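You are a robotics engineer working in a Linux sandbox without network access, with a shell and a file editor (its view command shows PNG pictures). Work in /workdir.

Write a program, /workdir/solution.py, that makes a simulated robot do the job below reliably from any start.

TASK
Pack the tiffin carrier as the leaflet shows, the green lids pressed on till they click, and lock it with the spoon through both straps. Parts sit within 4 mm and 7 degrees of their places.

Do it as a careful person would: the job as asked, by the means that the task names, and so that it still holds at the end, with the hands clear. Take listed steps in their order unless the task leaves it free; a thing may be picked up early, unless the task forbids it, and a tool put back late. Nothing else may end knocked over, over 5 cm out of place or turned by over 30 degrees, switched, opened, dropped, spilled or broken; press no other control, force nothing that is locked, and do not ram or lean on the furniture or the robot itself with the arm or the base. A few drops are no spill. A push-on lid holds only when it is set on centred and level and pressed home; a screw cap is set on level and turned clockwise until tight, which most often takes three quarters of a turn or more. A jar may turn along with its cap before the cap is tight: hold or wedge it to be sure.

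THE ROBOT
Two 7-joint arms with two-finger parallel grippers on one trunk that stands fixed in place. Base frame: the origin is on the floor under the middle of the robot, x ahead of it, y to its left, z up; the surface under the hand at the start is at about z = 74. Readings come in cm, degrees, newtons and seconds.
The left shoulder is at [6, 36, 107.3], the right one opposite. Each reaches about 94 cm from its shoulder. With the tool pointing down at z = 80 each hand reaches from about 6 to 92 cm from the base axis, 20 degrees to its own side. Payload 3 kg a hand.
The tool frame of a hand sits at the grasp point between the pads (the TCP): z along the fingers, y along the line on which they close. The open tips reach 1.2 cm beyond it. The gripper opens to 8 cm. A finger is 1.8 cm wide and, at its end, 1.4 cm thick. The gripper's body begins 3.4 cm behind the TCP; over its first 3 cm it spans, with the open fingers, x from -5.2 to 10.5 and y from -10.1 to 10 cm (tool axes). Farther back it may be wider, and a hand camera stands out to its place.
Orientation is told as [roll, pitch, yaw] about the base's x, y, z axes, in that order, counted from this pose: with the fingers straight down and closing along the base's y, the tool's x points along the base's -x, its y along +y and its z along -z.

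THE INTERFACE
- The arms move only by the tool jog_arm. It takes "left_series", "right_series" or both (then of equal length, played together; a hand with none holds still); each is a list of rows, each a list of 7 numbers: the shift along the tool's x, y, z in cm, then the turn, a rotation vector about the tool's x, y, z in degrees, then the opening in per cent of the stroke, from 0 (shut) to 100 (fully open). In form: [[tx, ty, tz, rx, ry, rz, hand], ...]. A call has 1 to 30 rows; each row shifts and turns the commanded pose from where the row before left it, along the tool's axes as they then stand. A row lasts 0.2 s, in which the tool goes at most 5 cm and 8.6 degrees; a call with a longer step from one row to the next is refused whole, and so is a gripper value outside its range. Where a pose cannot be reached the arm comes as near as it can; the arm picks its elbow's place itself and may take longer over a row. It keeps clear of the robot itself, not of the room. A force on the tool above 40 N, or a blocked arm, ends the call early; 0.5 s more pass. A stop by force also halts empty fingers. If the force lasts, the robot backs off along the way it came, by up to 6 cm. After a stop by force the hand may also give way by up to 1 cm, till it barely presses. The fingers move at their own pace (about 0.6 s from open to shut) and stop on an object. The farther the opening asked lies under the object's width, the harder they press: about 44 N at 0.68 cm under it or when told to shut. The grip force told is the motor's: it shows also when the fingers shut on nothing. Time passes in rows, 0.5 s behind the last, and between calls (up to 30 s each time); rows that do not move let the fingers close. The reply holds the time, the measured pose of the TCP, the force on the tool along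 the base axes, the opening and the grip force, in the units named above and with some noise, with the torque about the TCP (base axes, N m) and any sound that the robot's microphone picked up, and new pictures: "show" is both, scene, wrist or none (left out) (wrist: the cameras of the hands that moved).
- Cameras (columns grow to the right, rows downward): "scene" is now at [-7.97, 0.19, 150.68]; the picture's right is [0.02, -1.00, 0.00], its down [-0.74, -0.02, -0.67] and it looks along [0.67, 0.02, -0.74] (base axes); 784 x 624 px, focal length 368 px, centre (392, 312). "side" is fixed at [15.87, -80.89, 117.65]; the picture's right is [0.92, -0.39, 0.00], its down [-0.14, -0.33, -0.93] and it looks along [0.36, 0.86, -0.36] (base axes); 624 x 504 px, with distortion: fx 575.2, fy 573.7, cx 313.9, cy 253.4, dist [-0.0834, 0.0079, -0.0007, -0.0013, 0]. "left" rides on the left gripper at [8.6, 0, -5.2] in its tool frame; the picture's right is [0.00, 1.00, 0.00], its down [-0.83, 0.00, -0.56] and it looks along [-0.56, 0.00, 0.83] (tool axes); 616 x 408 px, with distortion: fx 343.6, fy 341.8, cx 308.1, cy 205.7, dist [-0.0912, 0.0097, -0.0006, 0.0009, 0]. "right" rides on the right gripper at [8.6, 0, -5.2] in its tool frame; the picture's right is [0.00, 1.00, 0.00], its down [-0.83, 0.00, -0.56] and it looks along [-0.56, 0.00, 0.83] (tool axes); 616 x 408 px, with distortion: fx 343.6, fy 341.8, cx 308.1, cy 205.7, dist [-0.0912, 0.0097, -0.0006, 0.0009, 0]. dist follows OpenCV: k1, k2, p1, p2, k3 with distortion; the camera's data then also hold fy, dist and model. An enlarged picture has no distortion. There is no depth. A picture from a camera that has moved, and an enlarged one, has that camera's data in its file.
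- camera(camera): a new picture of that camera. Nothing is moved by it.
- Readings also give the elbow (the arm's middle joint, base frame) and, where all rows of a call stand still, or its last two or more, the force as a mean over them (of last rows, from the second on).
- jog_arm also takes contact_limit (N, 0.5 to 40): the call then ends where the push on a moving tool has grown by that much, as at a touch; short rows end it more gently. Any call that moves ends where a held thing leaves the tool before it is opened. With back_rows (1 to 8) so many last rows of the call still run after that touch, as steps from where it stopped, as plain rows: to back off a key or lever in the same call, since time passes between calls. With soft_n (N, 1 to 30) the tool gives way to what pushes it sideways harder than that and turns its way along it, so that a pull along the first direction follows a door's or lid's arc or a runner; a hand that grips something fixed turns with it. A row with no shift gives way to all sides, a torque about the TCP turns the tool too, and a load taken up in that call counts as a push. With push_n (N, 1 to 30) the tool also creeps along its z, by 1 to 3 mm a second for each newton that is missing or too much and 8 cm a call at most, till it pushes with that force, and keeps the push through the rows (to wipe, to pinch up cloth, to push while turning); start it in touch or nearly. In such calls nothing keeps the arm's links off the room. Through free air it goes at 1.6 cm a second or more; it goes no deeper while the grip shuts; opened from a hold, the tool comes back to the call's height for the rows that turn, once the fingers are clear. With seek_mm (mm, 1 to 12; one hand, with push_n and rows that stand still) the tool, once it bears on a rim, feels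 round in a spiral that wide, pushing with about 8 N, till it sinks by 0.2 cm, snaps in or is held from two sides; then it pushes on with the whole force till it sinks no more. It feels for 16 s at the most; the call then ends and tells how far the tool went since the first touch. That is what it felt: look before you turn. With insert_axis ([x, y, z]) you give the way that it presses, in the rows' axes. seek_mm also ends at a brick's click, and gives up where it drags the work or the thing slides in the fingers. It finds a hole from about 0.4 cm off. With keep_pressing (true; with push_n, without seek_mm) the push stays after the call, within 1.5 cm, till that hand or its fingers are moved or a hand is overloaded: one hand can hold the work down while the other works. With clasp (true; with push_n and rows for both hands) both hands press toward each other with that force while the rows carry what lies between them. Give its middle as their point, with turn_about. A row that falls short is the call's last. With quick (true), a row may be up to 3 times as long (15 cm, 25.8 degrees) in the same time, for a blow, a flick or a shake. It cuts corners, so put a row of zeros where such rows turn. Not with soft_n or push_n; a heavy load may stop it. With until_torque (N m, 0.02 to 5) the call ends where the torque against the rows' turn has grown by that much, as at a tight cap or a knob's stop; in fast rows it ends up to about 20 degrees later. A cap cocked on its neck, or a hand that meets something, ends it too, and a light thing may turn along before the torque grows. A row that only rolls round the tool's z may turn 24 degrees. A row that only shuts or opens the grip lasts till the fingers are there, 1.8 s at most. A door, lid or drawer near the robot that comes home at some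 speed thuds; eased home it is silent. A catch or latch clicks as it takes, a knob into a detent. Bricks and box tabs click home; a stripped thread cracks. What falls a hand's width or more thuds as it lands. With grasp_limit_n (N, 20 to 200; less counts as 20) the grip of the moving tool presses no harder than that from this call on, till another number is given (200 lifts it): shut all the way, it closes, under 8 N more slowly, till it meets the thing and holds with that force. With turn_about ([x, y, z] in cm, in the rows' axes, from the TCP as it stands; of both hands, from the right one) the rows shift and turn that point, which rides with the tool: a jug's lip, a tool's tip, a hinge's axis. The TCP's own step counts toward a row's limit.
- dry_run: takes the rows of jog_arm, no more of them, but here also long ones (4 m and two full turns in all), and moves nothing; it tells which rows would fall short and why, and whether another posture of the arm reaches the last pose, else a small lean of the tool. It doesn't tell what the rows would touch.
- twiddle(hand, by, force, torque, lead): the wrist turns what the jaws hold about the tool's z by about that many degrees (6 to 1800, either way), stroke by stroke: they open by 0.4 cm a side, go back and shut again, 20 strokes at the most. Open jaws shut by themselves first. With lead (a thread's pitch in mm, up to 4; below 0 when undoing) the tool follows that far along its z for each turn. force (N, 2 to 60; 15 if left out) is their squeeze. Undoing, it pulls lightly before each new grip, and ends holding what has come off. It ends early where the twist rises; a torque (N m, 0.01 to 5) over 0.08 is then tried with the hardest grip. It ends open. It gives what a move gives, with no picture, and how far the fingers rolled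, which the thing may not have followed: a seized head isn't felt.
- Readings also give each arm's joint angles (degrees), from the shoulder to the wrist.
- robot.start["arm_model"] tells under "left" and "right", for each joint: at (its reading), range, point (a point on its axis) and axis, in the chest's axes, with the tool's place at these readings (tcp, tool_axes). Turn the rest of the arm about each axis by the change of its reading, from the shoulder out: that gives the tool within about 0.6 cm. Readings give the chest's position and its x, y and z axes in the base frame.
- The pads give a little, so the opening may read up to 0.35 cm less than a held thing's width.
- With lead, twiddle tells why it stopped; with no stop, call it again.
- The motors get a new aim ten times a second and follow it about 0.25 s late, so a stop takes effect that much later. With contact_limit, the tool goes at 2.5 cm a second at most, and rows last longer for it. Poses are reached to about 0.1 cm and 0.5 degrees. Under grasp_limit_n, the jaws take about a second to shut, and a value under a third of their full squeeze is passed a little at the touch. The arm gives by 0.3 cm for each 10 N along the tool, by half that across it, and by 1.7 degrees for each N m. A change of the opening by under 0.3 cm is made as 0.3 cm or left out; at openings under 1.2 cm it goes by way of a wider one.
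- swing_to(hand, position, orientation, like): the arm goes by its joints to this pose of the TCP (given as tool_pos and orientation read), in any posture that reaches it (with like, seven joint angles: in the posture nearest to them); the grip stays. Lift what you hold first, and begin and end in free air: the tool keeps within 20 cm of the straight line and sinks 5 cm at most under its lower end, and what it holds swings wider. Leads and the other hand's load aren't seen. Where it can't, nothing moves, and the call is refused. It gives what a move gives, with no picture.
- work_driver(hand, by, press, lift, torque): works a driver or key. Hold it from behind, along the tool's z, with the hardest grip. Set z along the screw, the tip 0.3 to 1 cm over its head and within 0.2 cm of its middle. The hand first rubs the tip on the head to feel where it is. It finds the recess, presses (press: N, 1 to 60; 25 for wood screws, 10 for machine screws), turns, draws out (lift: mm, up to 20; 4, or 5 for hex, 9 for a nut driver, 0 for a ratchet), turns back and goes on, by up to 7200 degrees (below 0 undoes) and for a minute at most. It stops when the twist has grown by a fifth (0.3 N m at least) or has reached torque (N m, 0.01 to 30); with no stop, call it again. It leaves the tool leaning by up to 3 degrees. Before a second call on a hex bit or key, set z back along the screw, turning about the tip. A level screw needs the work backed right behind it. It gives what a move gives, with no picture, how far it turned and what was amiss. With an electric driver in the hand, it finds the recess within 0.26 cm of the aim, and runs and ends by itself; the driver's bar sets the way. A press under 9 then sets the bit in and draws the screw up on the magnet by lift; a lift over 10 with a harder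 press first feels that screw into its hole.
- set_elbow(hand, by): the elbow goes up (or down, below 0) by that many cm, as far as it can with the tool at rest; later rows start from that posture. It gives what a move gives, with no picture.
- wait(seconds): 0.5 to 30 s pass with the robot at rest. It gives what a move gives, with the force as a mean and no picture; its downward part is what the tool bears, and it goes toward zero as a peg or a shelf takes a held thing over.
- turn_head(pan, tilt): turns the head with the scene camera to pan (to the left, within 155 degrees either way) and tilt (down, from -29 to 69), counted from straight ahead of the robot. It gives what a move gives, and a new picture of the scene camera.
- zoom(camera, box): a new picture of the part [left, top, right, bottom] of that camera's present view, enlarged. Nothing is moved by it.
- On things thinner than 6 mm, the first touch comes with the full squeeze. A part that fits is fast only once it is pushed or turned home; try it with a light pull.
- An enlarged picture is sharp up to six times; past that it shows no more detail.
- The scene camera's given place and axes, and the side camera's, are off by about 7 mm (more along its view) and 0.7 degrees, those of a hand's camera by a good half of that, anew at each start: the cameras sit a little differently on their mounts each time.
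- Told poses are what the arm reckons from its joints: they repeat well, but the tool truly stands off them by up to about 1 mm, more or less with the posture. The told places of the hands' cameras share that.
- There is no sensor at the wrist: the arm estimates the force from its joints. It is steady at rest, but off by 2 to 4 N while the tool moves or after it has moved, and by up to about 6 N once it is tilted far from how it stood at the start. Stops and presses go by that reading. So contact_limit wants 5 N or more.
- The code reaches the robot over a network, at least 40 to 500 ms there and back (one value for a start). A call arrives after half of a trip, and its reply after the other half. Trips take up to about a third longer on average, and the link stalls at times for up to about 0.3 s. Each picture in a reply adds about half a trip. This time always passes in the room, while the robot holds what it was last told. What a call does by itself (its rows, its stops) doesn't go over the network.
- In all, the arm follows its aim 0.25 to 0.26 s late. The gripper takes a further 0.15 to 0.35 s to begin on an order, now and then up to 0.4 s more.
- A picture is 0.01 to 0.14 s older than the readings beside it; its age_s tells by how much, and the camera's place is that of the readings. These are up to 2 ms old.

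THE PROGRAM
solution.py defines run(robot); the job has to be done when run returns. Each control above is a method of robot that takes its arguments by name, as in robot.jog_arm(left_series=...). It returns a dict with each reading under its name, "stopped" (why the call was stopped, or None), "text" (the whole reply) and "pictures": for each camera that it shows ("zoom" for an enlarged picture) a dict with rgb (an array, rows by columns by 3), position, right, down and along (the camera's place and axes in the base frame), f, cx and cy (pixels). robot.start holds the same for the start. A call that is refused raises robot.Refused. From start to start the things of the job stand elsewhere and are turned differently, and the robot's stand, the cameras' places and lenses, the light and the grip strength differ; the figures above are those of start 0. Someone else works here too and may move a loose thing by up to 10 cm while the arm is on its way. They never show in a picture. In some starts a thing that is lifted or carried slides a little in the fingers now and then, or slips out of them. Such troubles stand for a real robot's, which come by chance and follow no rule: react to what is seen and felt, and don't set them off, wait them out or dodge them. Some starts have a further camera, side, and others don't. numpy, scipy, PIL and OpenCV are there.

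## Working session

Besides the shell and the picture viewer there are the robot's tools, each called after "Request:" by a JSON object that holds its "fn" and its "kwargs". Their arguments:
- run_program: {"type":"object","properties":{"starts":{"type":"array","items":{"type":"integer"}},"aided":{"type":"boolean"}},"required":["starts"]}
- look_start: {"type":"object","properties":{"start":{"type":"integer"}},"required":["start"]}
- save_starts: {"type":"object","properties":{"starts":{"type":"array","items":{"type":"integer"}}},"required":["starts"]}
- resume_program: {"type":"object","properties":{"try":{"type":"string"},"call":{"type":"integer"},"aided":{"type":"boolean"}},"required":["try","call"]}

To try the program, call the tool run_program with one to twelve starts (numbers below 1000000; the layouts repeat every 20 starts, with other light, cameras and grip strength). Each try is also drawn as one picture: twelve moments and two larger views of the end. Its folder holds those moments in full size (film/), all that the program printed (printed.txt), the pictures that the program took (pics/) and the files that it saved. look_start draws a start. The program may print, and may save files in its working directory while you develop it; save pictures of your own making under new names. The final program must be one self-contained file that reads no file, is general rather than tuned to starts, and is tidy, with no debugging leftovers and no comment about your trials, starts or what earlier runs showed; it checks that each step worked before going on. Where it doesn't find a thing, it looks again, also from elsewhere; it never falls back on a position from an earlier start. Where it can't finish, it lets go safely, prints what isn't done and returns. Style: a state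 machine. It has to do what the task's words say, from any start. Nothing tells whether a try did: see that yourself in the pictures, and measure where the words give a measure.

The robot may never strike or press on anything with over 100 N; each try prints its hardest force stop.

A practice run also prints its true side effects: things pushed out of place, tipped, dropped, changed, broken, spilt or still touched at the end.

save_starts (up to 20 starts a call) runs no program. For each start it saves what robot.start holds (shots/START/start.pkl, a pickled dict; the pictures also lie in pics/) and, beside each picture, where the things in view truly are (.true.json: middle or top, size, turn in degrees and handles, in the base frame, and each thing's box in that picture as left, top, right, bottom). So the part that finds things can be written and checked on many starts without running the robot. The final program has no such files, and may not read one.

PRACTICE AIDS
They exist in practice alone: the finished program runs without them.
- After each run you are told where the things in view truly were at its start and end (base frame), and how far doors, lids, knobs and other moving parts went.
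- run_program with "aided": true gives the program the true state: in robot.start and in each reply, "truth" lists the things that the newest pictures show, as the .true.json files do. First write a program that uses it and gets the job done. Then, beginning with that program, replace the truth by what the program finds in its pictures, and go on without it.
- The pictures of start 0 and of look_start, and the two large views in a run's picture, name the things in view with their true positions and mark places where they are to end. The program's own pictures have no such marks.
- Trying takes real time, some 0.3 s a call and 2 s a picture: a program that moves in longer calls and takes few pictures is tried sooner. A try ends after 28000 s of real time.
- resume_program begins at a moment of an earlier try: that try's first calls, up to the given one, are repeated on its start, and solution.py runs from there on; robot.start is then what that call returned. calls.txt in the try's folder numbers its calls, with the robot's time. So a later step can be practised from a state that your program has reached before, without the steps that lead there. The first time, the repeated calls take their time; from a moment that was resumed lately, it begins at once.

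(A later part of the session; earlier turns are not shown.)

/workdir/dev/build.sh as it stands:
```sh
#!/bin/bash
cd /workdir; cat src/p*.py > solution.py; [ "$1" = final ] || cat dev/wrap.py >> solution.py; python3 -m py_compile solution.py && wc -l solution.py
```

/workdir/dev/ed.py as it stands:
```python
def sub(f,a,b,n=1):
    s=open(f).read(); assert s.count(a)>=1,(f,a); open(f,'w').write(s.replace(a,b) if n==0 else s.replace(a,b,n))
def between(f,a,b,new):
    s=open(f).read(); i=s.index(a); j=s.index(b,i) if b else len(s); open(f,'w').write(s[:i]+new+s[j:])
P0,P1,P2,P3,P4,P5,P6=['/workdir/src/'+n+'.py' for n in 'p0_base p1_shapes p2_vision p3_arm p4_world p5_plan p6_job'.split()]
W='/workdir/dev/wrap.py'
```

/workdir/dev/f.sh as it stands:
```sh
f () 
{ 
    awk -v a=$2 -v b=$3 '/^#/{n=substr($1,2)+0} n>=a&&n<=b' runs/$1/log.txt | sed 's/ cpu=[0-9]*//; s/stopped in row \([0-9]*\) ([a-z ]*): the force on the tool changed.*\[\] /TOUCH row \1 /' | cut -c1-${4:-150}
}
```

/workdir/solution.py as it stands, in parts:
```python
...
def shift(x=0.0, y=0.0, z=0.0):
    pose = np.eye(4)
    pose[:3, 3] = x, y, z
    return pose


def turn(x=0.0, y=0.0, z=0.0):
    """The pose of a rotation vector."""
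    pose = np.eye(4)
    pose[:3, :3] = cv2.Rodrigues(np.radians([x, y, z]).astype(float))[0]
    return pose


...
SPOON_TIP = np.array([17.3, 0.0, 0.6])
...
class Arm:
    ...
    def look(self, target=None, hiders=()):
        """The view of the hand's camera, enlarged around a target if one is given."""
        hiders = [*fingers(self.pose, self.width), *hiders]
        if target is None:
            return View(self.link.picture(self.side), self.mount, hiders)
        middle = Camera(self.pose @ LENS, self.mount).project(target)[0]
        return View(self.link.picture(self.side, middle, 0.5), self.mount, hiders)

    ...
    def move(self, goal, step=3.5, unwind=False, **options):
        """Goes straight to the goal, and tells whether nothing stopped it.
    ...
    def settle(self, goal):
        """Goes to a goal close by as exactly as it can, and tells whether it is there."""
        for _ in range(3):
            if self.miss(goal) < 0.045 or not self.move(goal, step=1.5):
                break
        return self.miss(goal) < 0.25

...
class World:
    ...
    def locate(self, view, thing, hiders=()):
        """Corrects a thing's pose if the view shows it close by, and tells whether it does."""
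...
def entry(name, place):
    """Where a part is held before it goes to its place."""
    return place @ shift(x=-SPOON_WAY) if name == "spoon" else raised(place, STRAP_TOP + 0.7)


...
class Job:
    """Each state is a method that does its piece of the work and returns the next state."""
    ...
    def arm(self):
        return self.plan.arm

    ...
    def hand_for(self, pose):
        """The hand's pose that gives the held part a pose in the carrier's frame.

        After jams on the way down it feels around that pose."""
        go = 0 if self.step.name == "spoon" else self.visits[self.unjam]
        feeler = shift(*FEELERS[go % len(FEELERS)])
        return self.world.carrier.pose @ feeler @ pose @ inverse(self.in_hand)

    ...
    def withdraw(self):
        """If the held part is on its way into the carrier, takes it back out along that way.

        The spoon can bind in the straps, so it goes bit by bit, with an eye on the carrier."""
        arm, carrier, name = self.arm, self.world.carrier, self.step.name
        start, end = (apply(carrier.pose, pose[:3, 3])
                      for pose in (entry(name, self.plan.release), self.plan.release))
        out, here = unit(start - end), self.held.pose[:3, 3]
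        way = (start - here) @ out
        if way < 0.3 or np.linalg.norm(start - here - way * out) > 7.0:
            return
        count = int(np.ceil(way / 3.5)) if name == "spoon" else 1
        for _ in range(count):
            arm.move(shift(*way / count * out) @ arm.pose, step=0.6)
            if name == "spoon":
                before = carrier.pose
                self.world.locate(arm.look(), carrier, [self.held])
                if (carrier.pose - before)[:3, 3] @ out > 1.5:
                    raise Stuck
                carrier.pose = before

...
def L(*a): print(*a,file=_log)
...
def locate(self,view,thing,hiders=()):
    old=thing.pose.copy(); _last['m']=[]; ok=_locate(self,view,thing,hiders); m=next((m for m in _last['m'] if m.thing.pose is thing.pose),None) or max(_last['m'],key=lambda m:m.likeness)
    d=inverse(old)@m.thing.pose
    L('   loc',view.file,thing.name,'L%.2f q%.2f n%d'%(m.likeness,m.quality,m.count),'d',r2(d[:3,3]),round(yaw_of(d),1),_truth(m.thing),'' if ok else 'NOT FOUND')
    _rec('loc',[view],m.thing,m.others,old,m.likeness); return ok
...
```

```bash
cd /workdir && cat > /tmp/e.py <<'EOF'
from ed import *
sub(P6,'''        for _ in range(count):
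            arm.move(shift(*way / count * out) @ arm.pose, step=0.6)
            if name == "spoon":
                before = carrier.pose
                self.world.locate(arm.look(), carrier, [self.held])
                if (carrier.pose - before)[:3, 3] @ out > 1.5:
                    raise Stuck
''','''        for to_come in reversed(range(count)):
            arm.move(shift(*way / count * out) @ arm.pose, step=0.6)
            if name == "spoon":
                before = carrier.pose
                seen = self.world.locate(arm.look(), carrier, [self.held])
                if (carrier.pose - before)[:3, 3] @ out > 1.5 or not (seen or to_come):
                    raise Stuck
''')
EOF
PYTHONPATH=dev python3 /tmp/e.py
cat > dev/inject.py <<'EOF'

# ======== injected spoon misaim ========
_thread=Job.thread
def _th(self):
    k=self.visits[self.thread]; rng=np.random.default_rng(int(abs(self.link.robot.start['left_tool_pos'][0])*100)+k)
    if k<=2:
        yaw=rng.choice([-1,1])*rng.uniform(1.2,2.2) if k==1 else 0.0
        dy=0.0 if k==1 else rng.choice([-1,1])*rng.uniform(0.2,0.4)
        L('   INJECT yaw %.1f dy %.2f'%(yaw,dy)); print('inject %.1f %.2f'%(yaw,dy),end='; ')
        p=shift(*SPOON_TIP); self.in_hand=self.in_hand@shift(y=dy)@shift(x=15.0)@turn(z=yaw)@shift(x=-15.0)
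        self.arm.settle(self.hand_for(entry('spoon',self.plan.place)))
    return _thread(self)
Job.thread=_th
EOF
dev/build.sh && cat dev/inject.py >> solution.py
```

```text
2171 solution.py
```

Request:
{"fn": "run_program", "kwargs": {"starts": [112,113,114,115,116,108], "aided": true}}

```text
start 112: the program ran to its end; ended at 1119 s after 596 calls; force stops 0; side effects: none; picture: runs/035_start112/film.png
truly, at the start (base frame, cm): tiffin carrier frame middle [54.8, -10.1, 83.3], turned 99.0 degrees; rice tin middle [44.3, 9.4, 77.0], turned -95.0 degrees; small inner plate middle [64.0, -44.5, 75.2], turned -90.0 degrees; empty tiffin tin middle [45.8, 25.8, 77.0], turned -95.0 degrees; empty tiffin tin middle [59.9, 8.1, 77.0], turned -95.0 degrees; tiffin lid middle [63.6, 26.3, 75.6], turned 141.0 degrees; tiffin handle middle [65.8, -28.9, 77.3], turned -90.0 degrees; long locking spoon middle [43.3, -35.8, 75.7], turned -90.0 degrees; chutney pot middle [50.3, -24.7, 75.7], turned -90.0 degrees; small white idli middle [51.8, -39.7, 75.5], turned -90.0 degrees; chutney pot middle [50.3, -32.2, 75.7], turned -90.0 degrees; small white idli middle [51.8, -47.2, 75.5], turned -90.0 degrees; green pot lid middle [58.1, -24.7, 74.9], turned -90.0 degrees; green pot lid middle [58.1, -32.2, 74.9], turned -90.0 degrees; tin tray middle [52.8, 16.9, 74.7], turned -95.0 degrees; tiffin leaflet middle [85.9, -5.2, 87.3], turned -94.0 degrees
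truly, at the end (base frame, cm): tiffin carrier frame middle [54.6, -10.1, 83.3], turned 99.0 degrees; rice tin middle [54.7, -10.1, 77.0], turned -81.0 degrees; small inner plate middle [54.7, -10.0, 78.0], turned 24.0 degrees; empty tiffin tin middle [54.6, -10.2, 86.2], turned -82.0 degrees; empty tiffin tin middle [54.6, -10.1, 81.6], turned -82.0 degrees; tiffin lid middle [54.5, -10.1, 89.4], turned 74.0 degrees; tiffin handle middle [54.6, -10.1, 93.7], turned -81.0 degrees; long locking spoon middle [55.0, -12.4, 91.1], turned -80.0 degrees; chutney pot middle [54.9, -12.6, 80.9], turned 84.0 degrees; small white idli middle [54.2, -7.8, 85.3], turned 128.0 degrees; chutney pot middle [54.2, -7.6, 80.9], turned -111.0 degrees; small white idli middle [55.1, -12.7, 85.3], turned -81.0 degrees; green pot lid middle [54.2, -7.6, 82.3], turned -126.0 degrees; green pot lid middle [54.9, -12.6, 82.2], turned 132.0 degrees; yellow t-shirt middle [60.4, 66.7, 76.8], its own corners (two of the hem, then the upper outer ends) [[58.1, 61.6, 74.1], [52.6, 71.8, 74.2], [52.2, 71.1, 74.2], [65.1, 64.3, 74.1]], the middle of its top edge [66.2, 71.5, 74.5], 19% lying open
search inner plate #91; inject 1.3 0.00; slide spoon #586; The carrier is packed and locked.
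t=1119 cpu=124 calls=596

start 113: the program ran to its end; ended at 1285 s after 629 calls; force stops 0; side effects: none; picture: runs/035_start113/film.png
truly, at the start (base frame, cm): tiffin carrier frame middle [53.3, -12.0, 83.3], turned -96.0 degrees; rice tin middle [42.9, 4.5, 77.0], turned -90.0 degrees; small inner plate middle [59.0, -44.5, 75.2], turned -90.0 degrees; empty tiffin tin middle [43.0, 20.9, 77.0], turned -90.0 degrees; empty tiffin tin middle [58.5, 4.4, 77.0], turned -90.0 degrees; tiffin lid middle [58.6, 20.8, 75.6], turned -90.0 degrees; tiffin handle middle [60.8, -28.9, 77.3], turned -90.0 degrees; long locking spoon middle [38.3, -35.8, 75.7], turned -90.0 degrees; chutney pot middle [45.3, -24.7, 75.7], turned -90.0 degrees; small white idli middle [49.3, -39.9, 75.5], turned -50.0 degrees; chutney pot middle [72.2, -37.4, 75.3], turned -97.0 degrees; small white idli middle [46.8, -47.2, 75.5], turned -90.0 degrees; green pot lid middle [53.1, -24.7, 74.9], turned -90.0 degrees; green pot lid middle [55.0, -32.4, 74.9], turned 76.0 degrees; lunch tray middle [49.8, -35.7, 74.9], turned -90.0 degrees; tin tray middle [50.7, 12.7, 74.7], turned -90.0 degrees
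truly, at the end (base frame, cm): tiffin carrier frame middle [53.5, -12.0, 83.3], turned -96.0 degrees; rice tin middle [53.6, -12.0, 77.0], turned -96.0 degrees; small inner plate middle [53.5, -11.9, 78.0], turned -72.0 degrees; empty tiffin tin middle [53.6, -12.0, 86.2], turned -96.0 degrees; empty tiffin tin middle [53.6, -11.9, 81.6], turned -95.0 degrees; tiffin lid middle [53.7, -12.1, 89.4], turned -46.0 degrees; tiffin handle middle [53.6, -12.1, 93.7], turned -96.0 degrees; long locking spoon middle [53.4, -14.1, 91.1], turned -96.0 degrees; chutney pot middle [53.5, -14.5, 80.9], turned 98.0 degrees; small white idli middle [53.7, -9.5, 85.3], turned 170.0 degrees; chutney pot middle [53.7, -9.4, 80.9], turned 179.0 degrees; small white idli middle [53.2, -14.7, 85.3], turned 83.0 degrees; green pot lid middle [53.5, -14.5, 82.3], turned 46.0 degrees; green pot lid middle [53.7, -9.4, 82.3], turned 162.0 degrees; yellow t-shirt middle [55.4, 66.7, 76.8], its own corners (two of the hem, then the upper outer ends) [[53.1, 61.6, 74.1], [47.6, 71.8, 74.2], [47.2, 71.1, 74.2], [60.1, 64.3, 74.1]], the middle of its top edge [61.2, 71.5, 74.5], 19% lying open
search chutney pot #167; The tiffin lid did not go home.
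set_aside tiffin lid #507; inject -2.0 0.00; The carrier is packed and locked.
t=1285 cpu=123 calls=628

start 114: the program ran to its end; ended at 1203 s after 636 calls; force stops 0; side effects: none; picture: runs/035_start114/film.png
truly, at the start (base frame, cm): tiffin carrier frame middle [68.2, -14.7, 83.3], turned 71.0 degrees; rice tin middle [52.5, 5.2, 77.0], turned -93.0 degrees; small inner plate middle [69.0, -49.5, 75.2], turned -90.0 degrees; empty tiffin tin middle [53.2, 21.6, 77.0], turned -93.0 degrees; empty tiffin tin middle [66.2, 2.2, 77.0], turned 85.0 degrees; tiffin lid middle [71.1, 20.4, 75.6], turned 135.0 degrees; tiffin handle middle [70.8, -33.9, 77.3], turned -90.0 degrees; long locking spoon middle [48.3, -40.8, 75.7], turned -90.0 degrees; chutney pot middle [55.3, -29.7, 75.7], turned -90.0 degrees; small white idli middle [80.9, -48.6, 75.1], turned -67.0 degrees; chutney pot middle [56.7, -40.3, 75.7], turned 115.0 degrees; small white idli middle [56.8, -52.2, 75.5], turned -90.0 degrees; green pot lid middle [63.1, -29.7, 74.9], turned -90.0 degrees; green pot lid middle [63.1, -37.2, 74.9], turned -90.0 degrees; tin tray middle [60.7, 13.1, 74.7], turned -93.0 degrees; lunch tray middle [59.8, -40.7, 74.9], turned -90.0 degrees
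truly, at the end (base frame, cm): tiffin carrier frame middle [67.9, -14.7, 83.3], turned 63.0 degrees; rice tin middle [68.0, -14.7, 77.0], turned -118.0 degrees; small inner plate middle [67.9, -14.7, 78.0], turned -87.0 degrees; empty tiffin tin middle [68.0, -14.7, 86.2], turned -117.0 degrees; empty tiffin tin middle [68.0, -14.6, 81.6], turned 63.0 degrees; tiffin lid middle [68.0, -14.7, 89.4], turned -71.0 degrees; tiffin handle middle [67.9, -14.8, 93.7], turned -117.0 degrees; long locking spoon middle [66.9, -16.6, 91.1], turned -117.0 degrees; chutney pot middle [66.9, -16.8, 80.9], turned 48.0 degrees; small white idli middle [69.2, -12.4, 85.3], turned 11.0 degrees; chutney pot middle [69.1, -12.4, 80.9], turned 17.0 degrees; small white idli middle [66.8, -17.0, 85.3], turned -117.0 degrees; green pot lid middle [66.9, -16.9, 82.3], turned 10.0 degrees; green pot lid middle [69.1, -12.4, 82.2], turned -82.0 degrees
The rice tin did not go home.
set_aside rice tin #78; set_aside rice tin #99; inject 1.7 0.00; The carrier is packed and locked.
t=1202 cpu=126 calls=636

start 115: the program ran to its end; ended at 1033 s after 567 calls; force stops 0; side effects: none; picture: runs/035_start115/film.png
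truly, at the start (base frame, cm): tiffin carrier frame middle [57.4, -3.3, 83.3], turned -62.0 degrees; rice tin middle [45.1, 19.6, 77.0], turned -98.0 degrees; small inner plate middle [64.0, -39.5, 75.2], turned -90.0 degrees; empty tiffin tin middle [47.4, 35.8, 77.0], turned -98.0 degrees; empty tiffin tin middle [60.5, 17.4, 77.0], turned -98.0 degrees; tiffin lid middle [62.8, 33.6, 75.6], turned -98.0 degrees; tiffin handle middle [65.8, -23.9, 77.3], turned -90.0 degrees; long locking spoon middle [43.3, -30.8, 75.7], turned -90.0 degrees; chutney pot middle [50.3, -19.7, 75.7], turned -90.0 degrees; small white idli middle [73.5, -36.2, 75.1], turned 5.0 degrees; chutney pot middle [50.3, -27.2, 75.7], turned -90.0 degrees; small white idli middle [51.8, -42.2, 75.5], turned -90.0 degrees; green pot lid middle [58.1, -19.7, 74.9], turned -90.0 degrees; green pot lid middle [60.0, -29.5, 74.9], turned 85.0 degrees; tiffin leaflet middle [86.1, 0.1, 87.3], turned -92.0 degrees; lunch tray middle [54.8, -30.7, 74.9], turned -90.0 degrees
truly, at the end (base frame, cm): tiffin carrier frame middle [57.6, -3.3, 83.3], turned -60.0 degrees; rice tin middle [57.5, -3.2, 77.0], turned -61.0 degrees; small inner plate middle [57.5, -3.3, 78.0], turned 150.0 degrees; empty tiffin tin middle [57.6, -3.2, 86.2], turned 119.0 degrees; empty tiffin tin middle [57.5, -3.2, 81.6], turned -60.0 degrees; tiffin lid middle [57.7, -3.2, 89.4], turned -128.0 degrees; tiffin handle middle [57.6, -3.2, 93.7], turned 120.0 degrees; long locking spoon middle [58.7, -5.0, 91.1], turned -60.0 degrees; chutney pot middle [58.7, -5.6, 80.9], turned -75.0 degrees; small white idli middle [56.3, -0.9, 85.3], turned -55.0 degrees; chutney pot middle [56.3, -0.9, 80.9], turned -76.0 degrees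; small white idli middle [58.9, -5.5, 85.3], turned -61.0 degrees; green pot lid middle [56.3, -0.9, 82.3], turned 103.0 degrees; green pot lid middle [58.7, -5.6, 82.2], turned 24.0 degrees; yellow t-shirt middle [60.4, 71.7, 76.8], its own corners (two of the hem, then the upper outer ends) [[58.1, 66.6, 74.1], [52.6, 76.8, 74.2], [52.2, 76.1, 74.2], [65.1, 69.3, 74.1]], the middle of its top edge [66.2, 76.5, 74.5], 19% lying open
inject -1.5 0.00; The carrier is packed and locked.
t=1033 cpu=116 calls=567

start 116: the program ran to its end; ended at 1021 s after 567 calls; force stops 0; side effects: none; picture: runs/035_start116/film.png
truly, at the start (base frame, cm): tiffin carrier frame middle [45.3, -1.3, 83.3], turned -86.0 degrees; rice tin middle [35.2, 19.5, 77.0], turned -98.0 degrees; small inner plate middle [54.0, -34.5, 75.2], turned -90.0 degrees; empty tiffin tin middle [37.6, 35.8, 77.0], turned -98.0 degrees; empty tiffin tin middle [53.0, 16.5, 77.0], turned 69.0 degrees; tiffin lid middle [53.1, 33.5, 75.6], turned -98.0 degrees; tiffin handle middle [55.8, -18.9, 77.3], turned -90.0 degrees; long locking spoon middle [33.3, -25.8, 75.7], turned -90.0 degrees; chutney pot middle [40.3, -14.7, 75.7], turned -90.0 degrees; small white idli middle [41.8, -29.7, 75.5], turned -90.0 degrees; chutney pot middle [63.7, -33.7, 75.3], turned -25.0 degrees; small white idli middle [41.8, -37.2, 75.5], turned -90.0 degrees; green pot lid middle [48.1, -14.7, 74.9], turned -90.0 degrees; green pot lid middle [48.1, -22.2, 74.9], turned -90.0 degrees; tiffin leaflet middle [74.2, -3.3, 87.3], turned -89.0 degrees; tin tray middle [44.1, 26.5, 74.7], turned -98.0 degrees
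truly, at the end (base frame, cm): tiffin carrier frame middle [45.3, -1.4, 83.3], turned -87.0 degrees; rice tin middle [45.3, -1.4, 77.0], turned -87.0 degrees; small inner plate middle [45.3, -1.4, 78.0], turned 78.0 degrees; empty tiffin tin middle [45.2, -1.4, 86.2], turned 93.0 degrees; empty tiffin tin middle [45.2, -1.4, 81.6], turned 93.0 degrees; tiffin lid middle [45.3, -1.4, 89.4], turned -156.0 degrees; tiffin handle middle [45.3, -1.4, 93.7], turned -87.0 degrees; long locking spoon middle [45.4, -3.5, 91.1], turned -88.0 degrees; chutney pot middle [45.3, -4.0, 80.9], turned 47.0 degrees; small white idli middle [45.1, 1.3, 85.3], turned 63.0 degrees; chutney pot middle [45.1, 1.0, 80.9], turned 83.0 degrees; small white idli middle [45.4, -3.9, 85.3], turned -87.0 degrees; green pot lid middle [45.1, 1.0, 82.3], turned -132.0 degrees; green pot lid middle [45.3, -4.0, 82.3], turned -177.0 degrees; yellow t-shirt middle [50.4, 76.7, 76.8], its own corners (two of the hem, then the upper outer ends) [[48.1, 71.6, 74.1], [42.6, 81.8, 74.2], [42.2, 81.1, 74.2], [55.1, 74.3, 74.1]], the middle of its top edge [56.2, 81.5, 74.5], 19% lying open
inject 2.0 0.00; The carrier is packed and locked.
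t=1021 cpu=106 calls=567

start 108: the program ran to its end; ended at 1220 s after 592 calls; force stops 0; side effects: none; picture: runs/035_start108/film.png
truly, at the start (base frame, cm): tiffin carrier frame middle [62.3, -6.0, 83.3], turned 21.0 degrees; rice tin middle [52.2, 14.0, 77.0], turned -92.0 degrees; small inner plate middle [69.0, -44.5, 75.2], turned -90.0 degrees; empty tiffin tin middle [52.9, 30.4, 77.0], turned -92.0 degrees; empty tiffin tin middle [67.7, 13.3, 77.0], turned -92.0 degrees; tiffin lid middle [68.9, 28.1, 75.6], turned 6.0 degrees; tiffin handle middle [70.8, -28.9, 77.3], turned -90.0 degrees; long locking spoon middle [48.3, -35.8, 75.7], turned -90.0 degrees; chutney pot middle [55.3, -24.7, 75.7], turned -90.0 degrees; small white idli middle [56.8, -39.7, 75.5], turned -90.0 degrees; chutney pot middle [80.7, -40.8, 75.3], turned 10.0 degrees; small white idli middle [56.8, -47.2, 75.5], turned -90.0 degrees; green pot lid middle [63.1, -24.7, 74.9], turned -90.0 degrees; green pot lid middle [63.1, -32.2, 74.9], turned -90.0 degrees; lunch tray middle [59.8, -35.7, 74.9], turned -90.0 degrees; tin tray middle [60.3, 21.8, 74.7], turned -92.0 degrees
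truly, at the end (base frame, cm): tiffin carrier frame middle [62.3, -6.2, 83.3], turned 21.0 degrees; rice tin middle [62.4, -6.2, 77.0], turned -159.0 degrees; small inner plate middle [62.5, -6.2, 78.0], turned -129.0 degrees; empty tiffin tin middle [62.3, -6.1, 86.2], turned 21.0 degrees; empty tiffin tin middle [62.4, -6.2, 81.6], turned -158.0 degrees; tiffin lid middle [62.3, -6.2, 89.4], turned -108.0 degrees; tiffin handle middle [62.4, -6.2, 93.7], turned -159.0 degrees; long locking spoon middle [60.5, -7.0, 91.1], turned -159.0 degrees; chutney pot middle [64.7, -5.3, 80.9], turned -40.0 degrees; small white idli middle [59.9, -6.9, 85.3], turned -130.0 degrees; chutney pot middle [60.0, -7.2, 80.9], turned -164.0 degrees; small white idli middle [64.7, -5.2, 85.3], turned 21.0 degrees; green pot lid middle [60.0, -7.2, 82.2], turned -174.0 degrees; green pot lid middle [64.7, -5.3, 82.3], turned -35.0 degrees
search chutney pot #206; inject -1.5 0.00; The carrier is packed and locked.
t=1220 cpu=123 calls=592
```

```bash
cd /workdir && for s in 112 113 114 115 116 108; do echo == $s; awk '/AIM_SPOON/{p=1} p' runs/035_start$s/log.txt | sed 's/ cpu=[0-9]*//; s/stopped in row \([0-9]*\) ([a-z ]*): the force on the tool changed.*\[\] /TOUCH row \1 /' | cut -c1-150 | head -48; done
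```

```text
== 112
#542 t=1020 AIM_SPOON spoon
   lookout [12.0,7.0,23.0]
   lookout [16.0,29.0,12.0]
   loc p107L carrier L0.60 q0.60 n485 d [-0.05,-0.02,-0.0] -0.5 err[-0.16,-0.04,-0.0] yaw0.8 
   free ['p107L', 'p108L'] spoon L0.75 d [-0.08,-0.09,0.02] [0.1,0.1,0.7] err[0.08,-0.01,0.04] yaw0.4 tip [8.53,-0.11,-0.05]
#549 t=1030 AIM_SPOON spoon
   lookout [12.0,7.0,23.0]
   lookout [16.0,28.0,12.0]
   loc p109L carrier L0.60 q0.60 n483 d [0.0,0.06,0.01] 0.4 err[-0.09,-0.05,0.0] yaw0.9 
   free ['p109L', 'p110L'] spoon L0.76 d [-0.05,0.01,0.0] [0.1,0.1,-0.0] err[0.13,-0.08,0.14] yaw0.5 TILT1 tip [8.43,-0.07,-0.1]
   INJECT yaw 1.3 dy 0.00
#562 t=1053 THREAD spoon
   feel -0.01 miss 0.07 F [3.2, -2.2, 0.4]
   feel 0.03 miss 0.03 F [0.4, -0.9, 0.9]
   feel -0.04 miss 0.08 F [1.0, -0.5, 0.9]
#569 t=1068 RELEASE spoon
   grip 4.2 4.24 0.0 F [-0.3, -0.8, 1.0]
#573 t=1078 INSPECT spoon
   loc p113r carrier L0.51 q0.51 n738 d [-0.07,-0.03,0.02] -1.0 err[0.02,0.1,0.02] yaw0.7 
   loc p114r carrier L0.52 q0.52 n703 d [0.17,-0.0,-0.02] 0.5 err[0.05,-0.07,0.01] yaw1.2 
   free ['p113r', 'p114r'] spoon L0.69 d [0.31,0.01,-0.02] [0.3,0.1,-0.3] err[0.04,0.12,0.07] yaw0.4 tip [-7.91,0.08,-0.06]
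#578 t=1084 CHOOSE spoon
   plan right cost 0.4  lean -18 [56.2,-19.4,90.8] yaw 99 place [9.7,-0.0,16.78] 180
#580 t=1089 GRASP spoon
   feel 0.05 miss 0.07 F [2.1, 0.8, 1.0]
   grip 0.0 2.83 39.4 F [2.1, 1.2, 0.9]
#586 t=1100 LIFT spoon
#586 t=1100 SLIDE spoon
   feel -0.03 miss 0.08 F [2.6, 3.1, 0.1]
#587 t=1102 RELEASE spoon
   grip 4.2 4.24 0.0 F [3.1, 2.5, 0.4]
#590 t=1108 INSPECT spoon
   loc p115r carrier L0.53 q0.53 n734 d [-0.21,0.06,0.01] 0.1 err[0.06,0.18,0.03] yaw0.8 
   loc p116r carrier L0.53 q0.53 n693 d [0.24,-0.06,-0.02] 0.3 err[0.04,-0.08,0.0] yaw1.1 
   free ['p115r', 'p116r'] spoon L0.66 d [0.02,-0.14,0.03] [0.5,0.2,0.4] err[0.06,0.13,0.14] yaw0.1 tip [-7.62,0.02,-0.02]
#595 t=1115 CHOOSE 
#595 t=1115 FINISH 
== 113
#598 t=1219 AIM_SPOON spoon
   lookout [10.0,10.0,23.0]
   lookout [9.0,32.0,12.0]
     REFUSED swing_to it found no way there; nothing moved
   swing False [49.0,-16.0,109.0] [50.0,23.0,0.0,84.0,-0.0,75.0,-3.0] [-46.0,-33.0,1.0,149.0,1.0,63.0,-45.0] dt 0
   travel miss 0.44 [49.0,-16.0,109.0] [27.0,25.0,30.0,84.0,-12.0,76.0,4.0]
   loc p113L carrier L0.57 q0.57 n535 d [-0.14,0.13,-0.01] 0.0 err[0.15,-0.16,-0.0] yaw-0.2 
   free ['p113L', 'p114L'] spoon L0.70 d [-0.19,-0.03,-0.02] [-0.2,-0.0,0.5] err[-0.03,-0.18,-0.03] yaw-0.0 tip [-8.4,-0.05,0.04]
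   INJECT yaw -2.0 dy 0.00
#611 t=1245 THREAD spoon
   feel 0.02 miss 0.05 F [-1.2, 1.7, 0.3]
   feel -0.03 miss 0.08 F [-2.2, 3.2, -0.6]
   feel 0.02 miss 0.04 F [-1.1, 2.2, 0.8]
#618 t=1262 RELEASE spoon
   grip 4.2 4.16 0.0 F [-0.6, 2.9, -0.3]
#622 t=1272 INSPECT spoon
   loc p117r carrier L0.51 q0.51 n725 d [0.02,-0.18,0.01] 1.3 err[0.14,-0.09,0.0] yaw-0.7 
   loc p118r carrier L0.53 q0.53 n762 d [0.07,-0.11,-0.01] 0.5 err[0.25,-0.03,-0.0] yaw-0.2 
   free ['p117r', 'p118r'] spoon L0.67 d [0.15,-0.06,-0.09] [0.9,0.3,0.8] err[0.03,0.11,-0.07] yaw0.3 tip [7.75,0.18,-0.18]
#627 t=1280 CHOOSE 
#627 t=1280 FINISH 
== 114
#609 t=1151 AIM_SPOON spoon
   lookout [9.0,16.0,30.0]
   lookout [9.0,32.0,12.0]
   loc p115L carrier L0.67 q0.67 n921 d [-0.02,-0.12,-0.0] 0.5 err[0.06,0.06,0.0] yaw0.6 
   free ['p115L', 'p116L'] spoon L0.67 d [-0.14,-0.2,0.04] [-0.3,0.2,-0.4] err[0.11,-0.1,0.04] yaw0.1 tip [-8.53,-0.08,-0.02]
   INJECT yaw 1.7 dy 0.00
#619 t=1168 THREAD spoon
   feel -0.02 miss 0.08 F [-3.2, -1.4, 0.7]
   feel -0.00 miss 0.07 F [0.0, -2.2, 0.1]
   feel 0.07 miss 0.08 F [-2.2, -1.5, 0.1]
#626 t=1183 RELEASE spoon
   grip 4.2 4.16 0.0 F [-2.1, -1.2, 0.6]
#630 t=1192 INSPECT spoon
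   loc p119r carrier L0.57 q0.57 n674 d [-0.01,0.33,0.0] -1.8 err[-0.04,0.08,0.01] yaw-0.1 
   loc p120r carrier L0.55 q0.55 n794 d [-0.01,0.04,-0.03] 0.1 err[-0.08,0.08,-0.02] yaw0.0 
   free ['p119r', 'p120r'] spoon L0.66 d [0.02,0.11,-0.02] [0.3,0.2,-0.2] err[-0.1,0.13,0.01] yaw-0.2 tip [7.62,0.04,-0.09]
#635 t=1198 CHOOSE 
#635 t=1198 FINISH 
== 115
#537 t=979 AIM_SPOON spoon
   lookout [7.0,-12.0,23.0]
   lookout [18.0,-18.0,9.0]
   loc p103L carrier L0.57 q0.57 n628 d [0.2,-0.05,-0.0] 0.5 err[-0.04,0.04,-0.0] yaw0.2 
   free ['p103L', 'p104L'] spoon L0.66 d [-0.42,-0.06,-0.03] [-0.2,0.1,0.2] err[0.05,-0.11,-0.02] yaw-0.0 TILT1 tip [8.51,-0.07,-0.02]
   INJECT yaw -1.5 dy 0.00
#549 t=996 THREAD spoon
   feel 0.02 miss 0.09 F [0.5, 0.3, -0.6]
   feel 0.02 miss 0.05 F [-1.3, 0.3, 1.3]
   feel 0.06 miss 0.07 F [0.0, -0.3, -1.0]
#556 t=1011 RELEASE spoon
   grip 4.2 4.14 0.1 F [0.1, -0.3, -0.6]
#561 t=1021 INSPECT spoon
   loc p107r carrier L0.53 q0.53 n716 d [-0.17,0.18,0.01] 1.0 err[0.0,0.26,0.01] yaw0.1 
   loc p108r carrier L0.57 q0.57 n740 d [0.03,-0.13,0.01] -0.5 err[-0.1,0.17,0.02] yaw-0.4 
   free ['p107r', 'p108r'] spoon L0.70 d [0.07,-0.1,-0.05] [0.1,0.0,0.4] err[-0.1,0.19,-0.02] yaw0.4 tip [-7.67,-0.01,-0.07]
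#566 t=1029 CHOOSE 
#566 t=1029 FINISH 
== 116
#538 t=964 AIM_SPOON spoon
   lookout [6.0,-6.0,26.0]
   lookout [9.0,32.0,12.0]
   loc p103L carrier L0.60 q0.60 n633 d [-0.08,0.11,0.02] 0.1 err[-0.05,0.02,0.02] yaw0.3 
   free ['p103L', 'p104L'] spoon L0.71 d [-0.02,0.25,0.11] [-0.2,0.3,-0.5] err[-0.2,-0.06,0.11] yaw-0.4 tip [8.46,-0.07,0.03]
   INJECT yaw 2.0 dy 0.00
#550 t=985 THREAD spoon
   feel -0.02 miss 0.05 F [0.6, 0.3, -1.7]
   feel 0.04 miss 0.05 F [1.2, 0.9, -0.5]
   feel -0.04 miss 0.05 F [1.4, 0.3, -0.4]
#557 t=999 RELEASE spoon
   grip 4.2 4.18 0.0 F [1.3, 0.0, -1.4]
#561 t=1010 INSPECT spoon
   loc p107r carrier L0.56 q0.56 n678 d [0.12,-0.04,-0.03] -1.1 err[-0.06,-0.13,-0.01] yaw-0.2 
   loc p108r carrier L0.59 q0.59 n691 d [0.03,0.07,0.0] 0.3 err[0.01,-0.15,-0.01] yaw0.2 
   free ['p107r', 'p108r'] spoon L0.70 d [0.14,0.15,-0.07] [0.1,0.0,-0.6] err[-0.11,0.03,-0.02] yaw0.4 tip [-7.74,0.03,-0.08]
#566 t=1017 CHOOSE 
#566 t=1017 FINISH 
== 108
#564 t=1159 AIM_SPOON spoon
   lookout [-0.0,8.0,26.0]
   lookout [-0.0,33.0,12.0]
   loc p107L carrier L0.60 q0.60 n780 d [0.07,-0.18,0.02] -0.2 err[0.01,-0.22,0.02] yaw-0.8 
   free ['p107L', 'p108L'] spoon L0.79 d [-0.01,0.04,0.21] [-0.5,0.1,-0.0] err[-0.07,-0.07,0.23] yaw-0.9 tip [-8.4,0.09,0.07]
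     #571 SLIDE spoon aim_spoon [-0.2,-0.0,0.0,1.0,0.4] w 2.82 z 92
   INJECT yaw -1.5 dy 0.00
#575 t=1179 THREAD spoon
   feel -0.00 miss 0.06 F [0.6, -0.5, -0.7]
   feel 0.04 miss 0.06 F [-0.1, -0.6, -0.8]
   feel -0.05 miss 0.05 F [-0.2, 0.3, 0.1]
#582 t=1196 RELEASE spoon
   grip 4.2 4.22 0.1 F [0.6, -1.5, 0.1]
#586 t=1206 INSPECT spoon
   loc p111r carrier L0.54 q0.54 n734 d [-0.03,-0.04,-0.03] 1.9 err[-0.02,-0.07,-0.01] yaw0.0 
   loc p112r carrier L0.48 q0.48 n715 d [-0.11,0.11,0.03] -0.3 err[-0.16,-0.0,0.02] yaw-0.3 
   free ['p111r', 'p112r'] spoon L0.57 d [0.15,-0.13,-0.07] [-0.1,0.0,0.1] err[-0.02,-0.05,-0.01] yaw-0.0 tip [7.75,-0.1,-0.07]
#591 t=1214 CHOOSE 
#591 t=1214 FINISH 
```

```bash
cd /workdir && source dev/f.sh; f 035_start114 40 135; echo; f 035_start113 470 545
```

```text
#44 t=79 CHOOSE rice tin
   plan left cost 0.3  lean 0 [52.7,5.3,74.4] yaw -93 place [0.0,0.0,0.4] 180
#44 t=79 APPROACH rice tin
   loc p17l rice tin L0.84 q0.84 n276 d [0.01,0.14,-0.0] 0.3 err[0.03,0.07,-0.0] yaw0.6 
   loc p17l empty tin L0.69 q0.69 n383 d [0.07,0.0,0.0] 0.4 err[-0.02,0.13,0.01] yaw0.7 
   loc p18l rice tin L0.83 q0.83 n480 d [-0.05,-0.01,-0.04] -0.0 err[0.04,0.01,-0.04] yaw0.6 
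#50 t=104 GRASP rice tin
   feel -0.04 miss 0.11 F [-0.7, -0.8, 1.5]
   grip 0.0 0.35 31.3 F [-1.0, 0.1, 1.5]
#56 t=114 LIFT rice tin
#57 t=117 CARRY rice tin
   free ['p19l'] rice tin L0.66 d [0.0,-0.03,-0.01] [-0.3,0.2,-0.0] err[-0.03,0.07,-0.01] yaw0.6
   loc p19l carrier L0.59 q0.59 n327 d [-0.02,-0.03,0.02] 0.5 err[-0.01,0.01,0.01] yaw0.1 
#60 t=122 ALIGN rice tin
   free ['p20l'] rice tin L0.68 d [0.01,0.01,-0.01] [-0.1,-0.0,0.1] err[0.06,-0.0,-0.02] yaw1.2
   loc p20l carrier L0.61 q0.61 n326 d [-0.02,0.02,0.0] -0.3 err[-0.03,0.0,0.01] yaw-0.2 
#67 t=130 LOWER rice tin
   feel 0.01 miss 0.07 F [0.3, -0.7, -1.1]
     #69 SLIDE rice tin lower [0.0,0.0,0.6,0.0,-4.1] w 0.32 z 82
     #71 jog_arm TOUCH row 5 F [0.4, -0.4, -1.1] [63.14, -12.96, 79.77]
     #72 jog_arm TOUCH row 4 F [0.9, -0.2, -1.8] [63.16, -12.97, 79.77]
   feel 0.61 miss 0.61 F [0.9, -0.2, -1.8]
#72 t=144 UNJAM rice tin
     #73 SLIDE rice tin unjam [-0.1,-0.1,0.8,3.0,-1.0] w 0.29 z 98
#74 t=152 ALIGN rice tin
   free ['p21l'] rice tin L0.70 d [0.15,-0.24,-1.29] [-2.7,-0.9,-5.2] err[-0.07,0.03,0.47] yaw0.6 TILT3
#78 t=156 SET_ASIDE rice tin
     #80 SLIDE rice tin set_aside [0.0,0.0,0.0,-3.0,0.1] w 0.29 z 103
   feel 0.09 miss 0.12 F [0.9, -0.7, 2.2]
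   grip 2.4 2.4 0.1 F [0.4, 0.5, 2.0]
#85 t=172 CHOOSE rice tin
   plan left cost 0.3  lean 0 [52.5,5.2,74.4] yaw -92 place [0.0,0.0,0.4] 180
#85 t=172 APPROACH rice tin
   loc p22l rice tin L0.85 q0.85 n275 d [0.05,-0.02,0.04] -0.6 err[0.01,0.06,-0.0] yaw0.0 
   loc p22l empty tin L0.69 q0.69 n380 d [-0.03,0.0,-0.0] -0.1 err[-0.02,0.1,0.01] yaw0.6 
   loc p23l rice tin L0.82 q0.82 n482 d [0.03,0.01,-0.02] 0.0 err[0.02,0.03,-0.03] yaw0.0 
#90 t=177 GRASP rice tin
   feel 0.02 miss 0.06 F [-1.1, 0.0, 2.9]
   grip 0.0 0.35 31.1 F [-0.6, -0.9, 2.7]
#95 t=186 LIFT rice tin
#96 t=189 CARRY rice tin
     #97 SLIDE rice tin carry [-0.0,-0.0,0.7,1.0,2.9] w 0.35 z 103
   free ['p24l'] rice tin L0.64 d [-0.05,-0.08,-0.66] [-1.0,-0.3,2.9] err[0.01,-0.03,0.14] yaw-0.1 TILT1
#99 t=193 SET_ASIDE rice tin
   feel 0.03 miss 0.04 F [0.8, -0.8, -2.3]
   grip 2.4 2.46 0.1 F [0.4, -2.5, 1.8]
#105 t=209 CHOOSE rice tin
   plan left cost 0.3  lean 0 [52.5,5.1,74.4] yaw -93 place [0.0,0.0,0.4] 180
#105 t=209 APPROACH rice tin
   loc p25l rice tin L0.84 q0.84 n275 d [0.03,-0.0,0.02] -0.4 err[0.02,0.0,-0.0] yaw0.6 
   loc p25l empty tin L0.70 q0.70 n380 d [0.01,-0.02,-0.0] 0.0 err[-0.0,0.12,0.0] yaw0.6 
   loc p26l rice tin L0.83 q0.83 n486 d [0.02,-0.01,-0.03] 0.0 err[0.01,-0.01,-0.04] yaw0.6 
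#110 t=214 GRASP rice tin
   feel 0.05 miss 0.06 F [1.0, -1.0, 1.6]
   grip 0.0 0.35 31.1 F [-1.8, -0.9, 1.9]
#116 t=224 LIFT rice tin
#117 t=226 CARRY rice tin
   free ['p27l'] rice tin L0.64 d [0.05,-0.05,0.01] [-0.2,0.2,-0.4] err[0.02,-0.02,-0.0] yaw0.4
   loc p27l carrier L0.55 q0.55 n334 d [-0.07,0.09,-0.0] -5.7 err[-0.04,0.06,0.01] yaw0.1 
#120 t=231 ALIGN rice tin
   free ['p28l'] rice tin L0.67 d [0.02,0.04,-0.0] [-0.0,0.0,-0.2] err[-0.0,0.02,-0.07] yaw0.0
   loc p28l carrier L0.64 q0.64 n321 d [-0.01,0.01,0.0] -0.3 err[-0.05,0.06,0.01] yaw-0.3 
#126 t=238 LOWER rice tin
   feel 0.01 miss 0.05 F [-1.1, -1.0, -2.0]
   feel 0.07 miss 0.08 F [2.3, -1.6, 2.4]
#130 t=251 RELEASE rice tin
   grip 1.6 1.57 0.0 F [1.8, -0.6, 2.4]
#133 t=258 INSPECT rice tin
   loc p29l carrier L0.64 q0.64 n404 d [0.06,-0.02,-0.02] -0.2 err[-0.01,0.1,-0.01] yaw0.5 
   loc p30l carrier L0.49 q0.49 n327 d [0.02,0.07,0.0] 0.4 err[-0.07,0.15,-0.0] yaw0.9 
   free ['p29l', 'p30l'] rice tin L0.87 d [-0.06,0.05,-0.06] [-0.1,0.0,-0.2] err[0.01,0.07,-0.08] yaw0.3

#472 t=962 INSPECT idli
   loc p91r carrier L0.56 q0.56 n879 d [0.17,-0.14,-0.08] -0.8 err[0.33,0.31,-0.07] yaw-2.0 
   loc p92r carrier L0.55 q0.55 n911 d [0.01,-0.07,0.03] 0.5 err[0.4,0.31,-0.04] yaw-1.5 
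   free ['p91r', 'p92r'] idli L0.56 d [-0.17,0.15,0.09] [-0.0,-0.0,-0.0] err[-0.02,0.03,-0.04]
#477 t=969 CHOOSE tiffin lid
   plan left cost 0.2  lean 0 [58.5,20.6,74.4] yaw 0 place [0.0,0.0,14.2] 135
#478 t=974 APPROACH tiffin lid
   loc p93l tiffin lid L0.79 q0.87 n152 d [0.08,0.21,0.01] 0.0 err[-0.07,0.05,0.01] 
   loc p94l tiffin lid L0.89 q0.89 n308 d [0.06,0.02,-0.02] -0.0 err[-0.01,0.07,-0.02] 
#484 t=984 GRASP tiffin lid
   feel 0.07 miss 0.07 F [-1.8, -0.4, 2.4]
   grip 0.0 2.29 32.7 F [-1.8, -0.4, 2.3]
#490 t=995 LIFT tiffin lid
#491 t=998 CARRY tiffin lid
   free ['p95l'] tiffin lid L0.52 d [0.15,-0.02,-0.04] [-0.1,0.0,-0.0] err[-0.09,-0.1,-0.06]
   loc p95l carrier L0.40 q0.40 n765 d [-0.22,0.37,0.13] 1.4 err[-0.05,0.16,0.01] yaw-0.4 
#494 t=1006 ALIGN tiffin lid
     #495 SLIDE tiffin lid align [0.0,0.0,0.0,0.0,179.4] w 2.29 z 103
   free ['p96l'] tiffin lid L0.61 d [0.01,0.01,0.0] [-0.1,0.0,-0.0] err[-0.09,-0.07,-0.06]
   loc p96l carrier L0.36 q0.36 n750 d [0.07,-0.21,-0.01] 1.4 err[0.16,0.2,0.0] yaw1.0 
     #498 SLIDE tiffin lid align [-0.0,0.1,0.0,0.0,-179.3] w 2.29 z 96
#498 t=1015 LOWER tiffin lid
   feel 0.01 miss 0.04 F [0.2, -2.0, 1.6]
     #500 jog_arm TOUCH row 3 F [-0.1, -0.4, 3.9] [53.58, -11.75, 94.13]
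     #500 SLIDE tiffin lid lower [0.1,-0.0,0.0,9.0,1.0] w 2.27 z 94
     #501 jog_arm TOUCH row 4 F [-0.2, -0.5, 1.6] [53.64, -11.77, 93.51]
     #501 SLIDE tiffin lid lower [0.0,0.0,-0.0,6.0,0.4] w 2.29 z 94
     #502 jog_arm TOUCH row 3 F [0.6, -1.6, 1.8] [53.53, -11.77, 93.4]
   feel 2.90 miss 2.90 F [0.6, -1.6, 1.8]
#502 t=1022 UNJAM tiffin lid
#503 t=1025 ALIGN tiffin lid
   free ['p97l'] tiffin lid L0.55 d [-0.45,-0.02,0.05] [-0.7,15.8,-0.0] err[0.18,0.13,1.48] TILT16
#507 t=1029 SET_ASIDE tiffin lid
     #512 SLIDE tiffin lid set_aside [-0.0,-0.0,-0.0,-14.0,0.3] w 2.27 z 77
   feel -0.00 miss 0.07 F [-1.6, 0.6, 5.6]
   grip 4.0 3.97 0.1 F [-0.4, -1.5, 3.6]
#514 t=1052 CHOOSE tiffin lid
   plan left cost 0.2  lean 0 [58.6,20.9,74.4] yaw 0 place [0.0,0.0,14.2] -45
#514 t=1052 APPROACH tiffin lid
   loc p98l tiffin lid L0.78 q0.87 n152 d [-0.31,-0.0,0.02] 0.0 err[-0.02,0.07,0.01] 
   loc p99l tiffin lid L0.88 q0.88 n308 d [0.02,0.02,-0.03] 0.0 err[-0.0,0.09,-0.03] 
#519 t=1059 GRASP tiffin lid
   feel 0.01 miss 0.06 F [-1.4, -1.1, 3.1]
   grip 0.0 2.27 33.1 F [-0.1, -0.5, 2.8]
#525 t=1070 LIFT tiffin lid
#526 t=1073 CARRY tiffin lid
   free ['p100l'] tiffin lid L0.49 d [0.11,0.04,-0.07] [0.1,0.1,0.0] err[0.09,0.11,0.03] TILT1
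   loc p100l carrier L0.40 q0.40 n941 d [-0.04,-0.01,0.01] -1.8 err[0.17,0.17,0.01] yaw-0.7 
#529 t=1080 ALIGN tiffin lid
     #530 SLIDE tiffin lid align [0.0,0.0,0.4,0.0,4.3] w 2.27 z 103
   free ['p101l'] tiffin lid L0.59 d [-0.03,0.03,-0.29] [0.2,-0.0,0.0] err[0.01,0.04,-0.05]
   loc p101l carrier L0.45 q0.45 n682 d [-0.04,-0.05,-0.0] -0.6 err[0.21,0.12,0.01] yaw-1.3 
#538 t=1096 LOWER tiffin lid
   feel 0.02 miss 0.05 F [-1.9, -0.2, 3.6]
     #541 jog_arm TOUCH row 6 F [-3.6, -2.3, 4.9] [53.52, -12.04, 91.19]
     #542 jog_arm TOUCH row 4 F [-1.8, -1.7, 1.0] [53.53, -12.01, 91.06]
   feel 0.30 miss 0.31 F [-1.8, -1.7, 1.0]
#542 t=1105 RELEASE tiffin lid
   grip 3.4 3.36 0.0 F [-1.2, -2.2, 2.0]
#545 t=1112 INSPECT tiffin lid
   loc p102l carrier L0.49 q0.49 n530 d [-0.06,0.11,-0.02] 1.3 err[0.1,0.08,-0.01] yaw-0.0 
   loc p103l carrier L0.46 q0.46 n512 d [0.04,-0.03,0.01] -1.2 err[0.13,0.12,0.0] yaw-1.2 
   free ['p102l', 'p103l'] tiffin lid L0.68 d [-0.04,-0.08,-0.03] [-0.2,0.2,-0.0] err[-0.04,0.02,-0.04]
```

```bash
cd /workdir && sed -i 's/rng.uniform(1.2,2.2)/rng.uniform(3.0,5.5)/; s/rng.uniform(0.2,0.4)/rng.uniform(0.45,0.7)/' dev/inject.py && dev/build.sh && cat dev/inject.py >> solution.py
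```

```text
2171 solution.py
```

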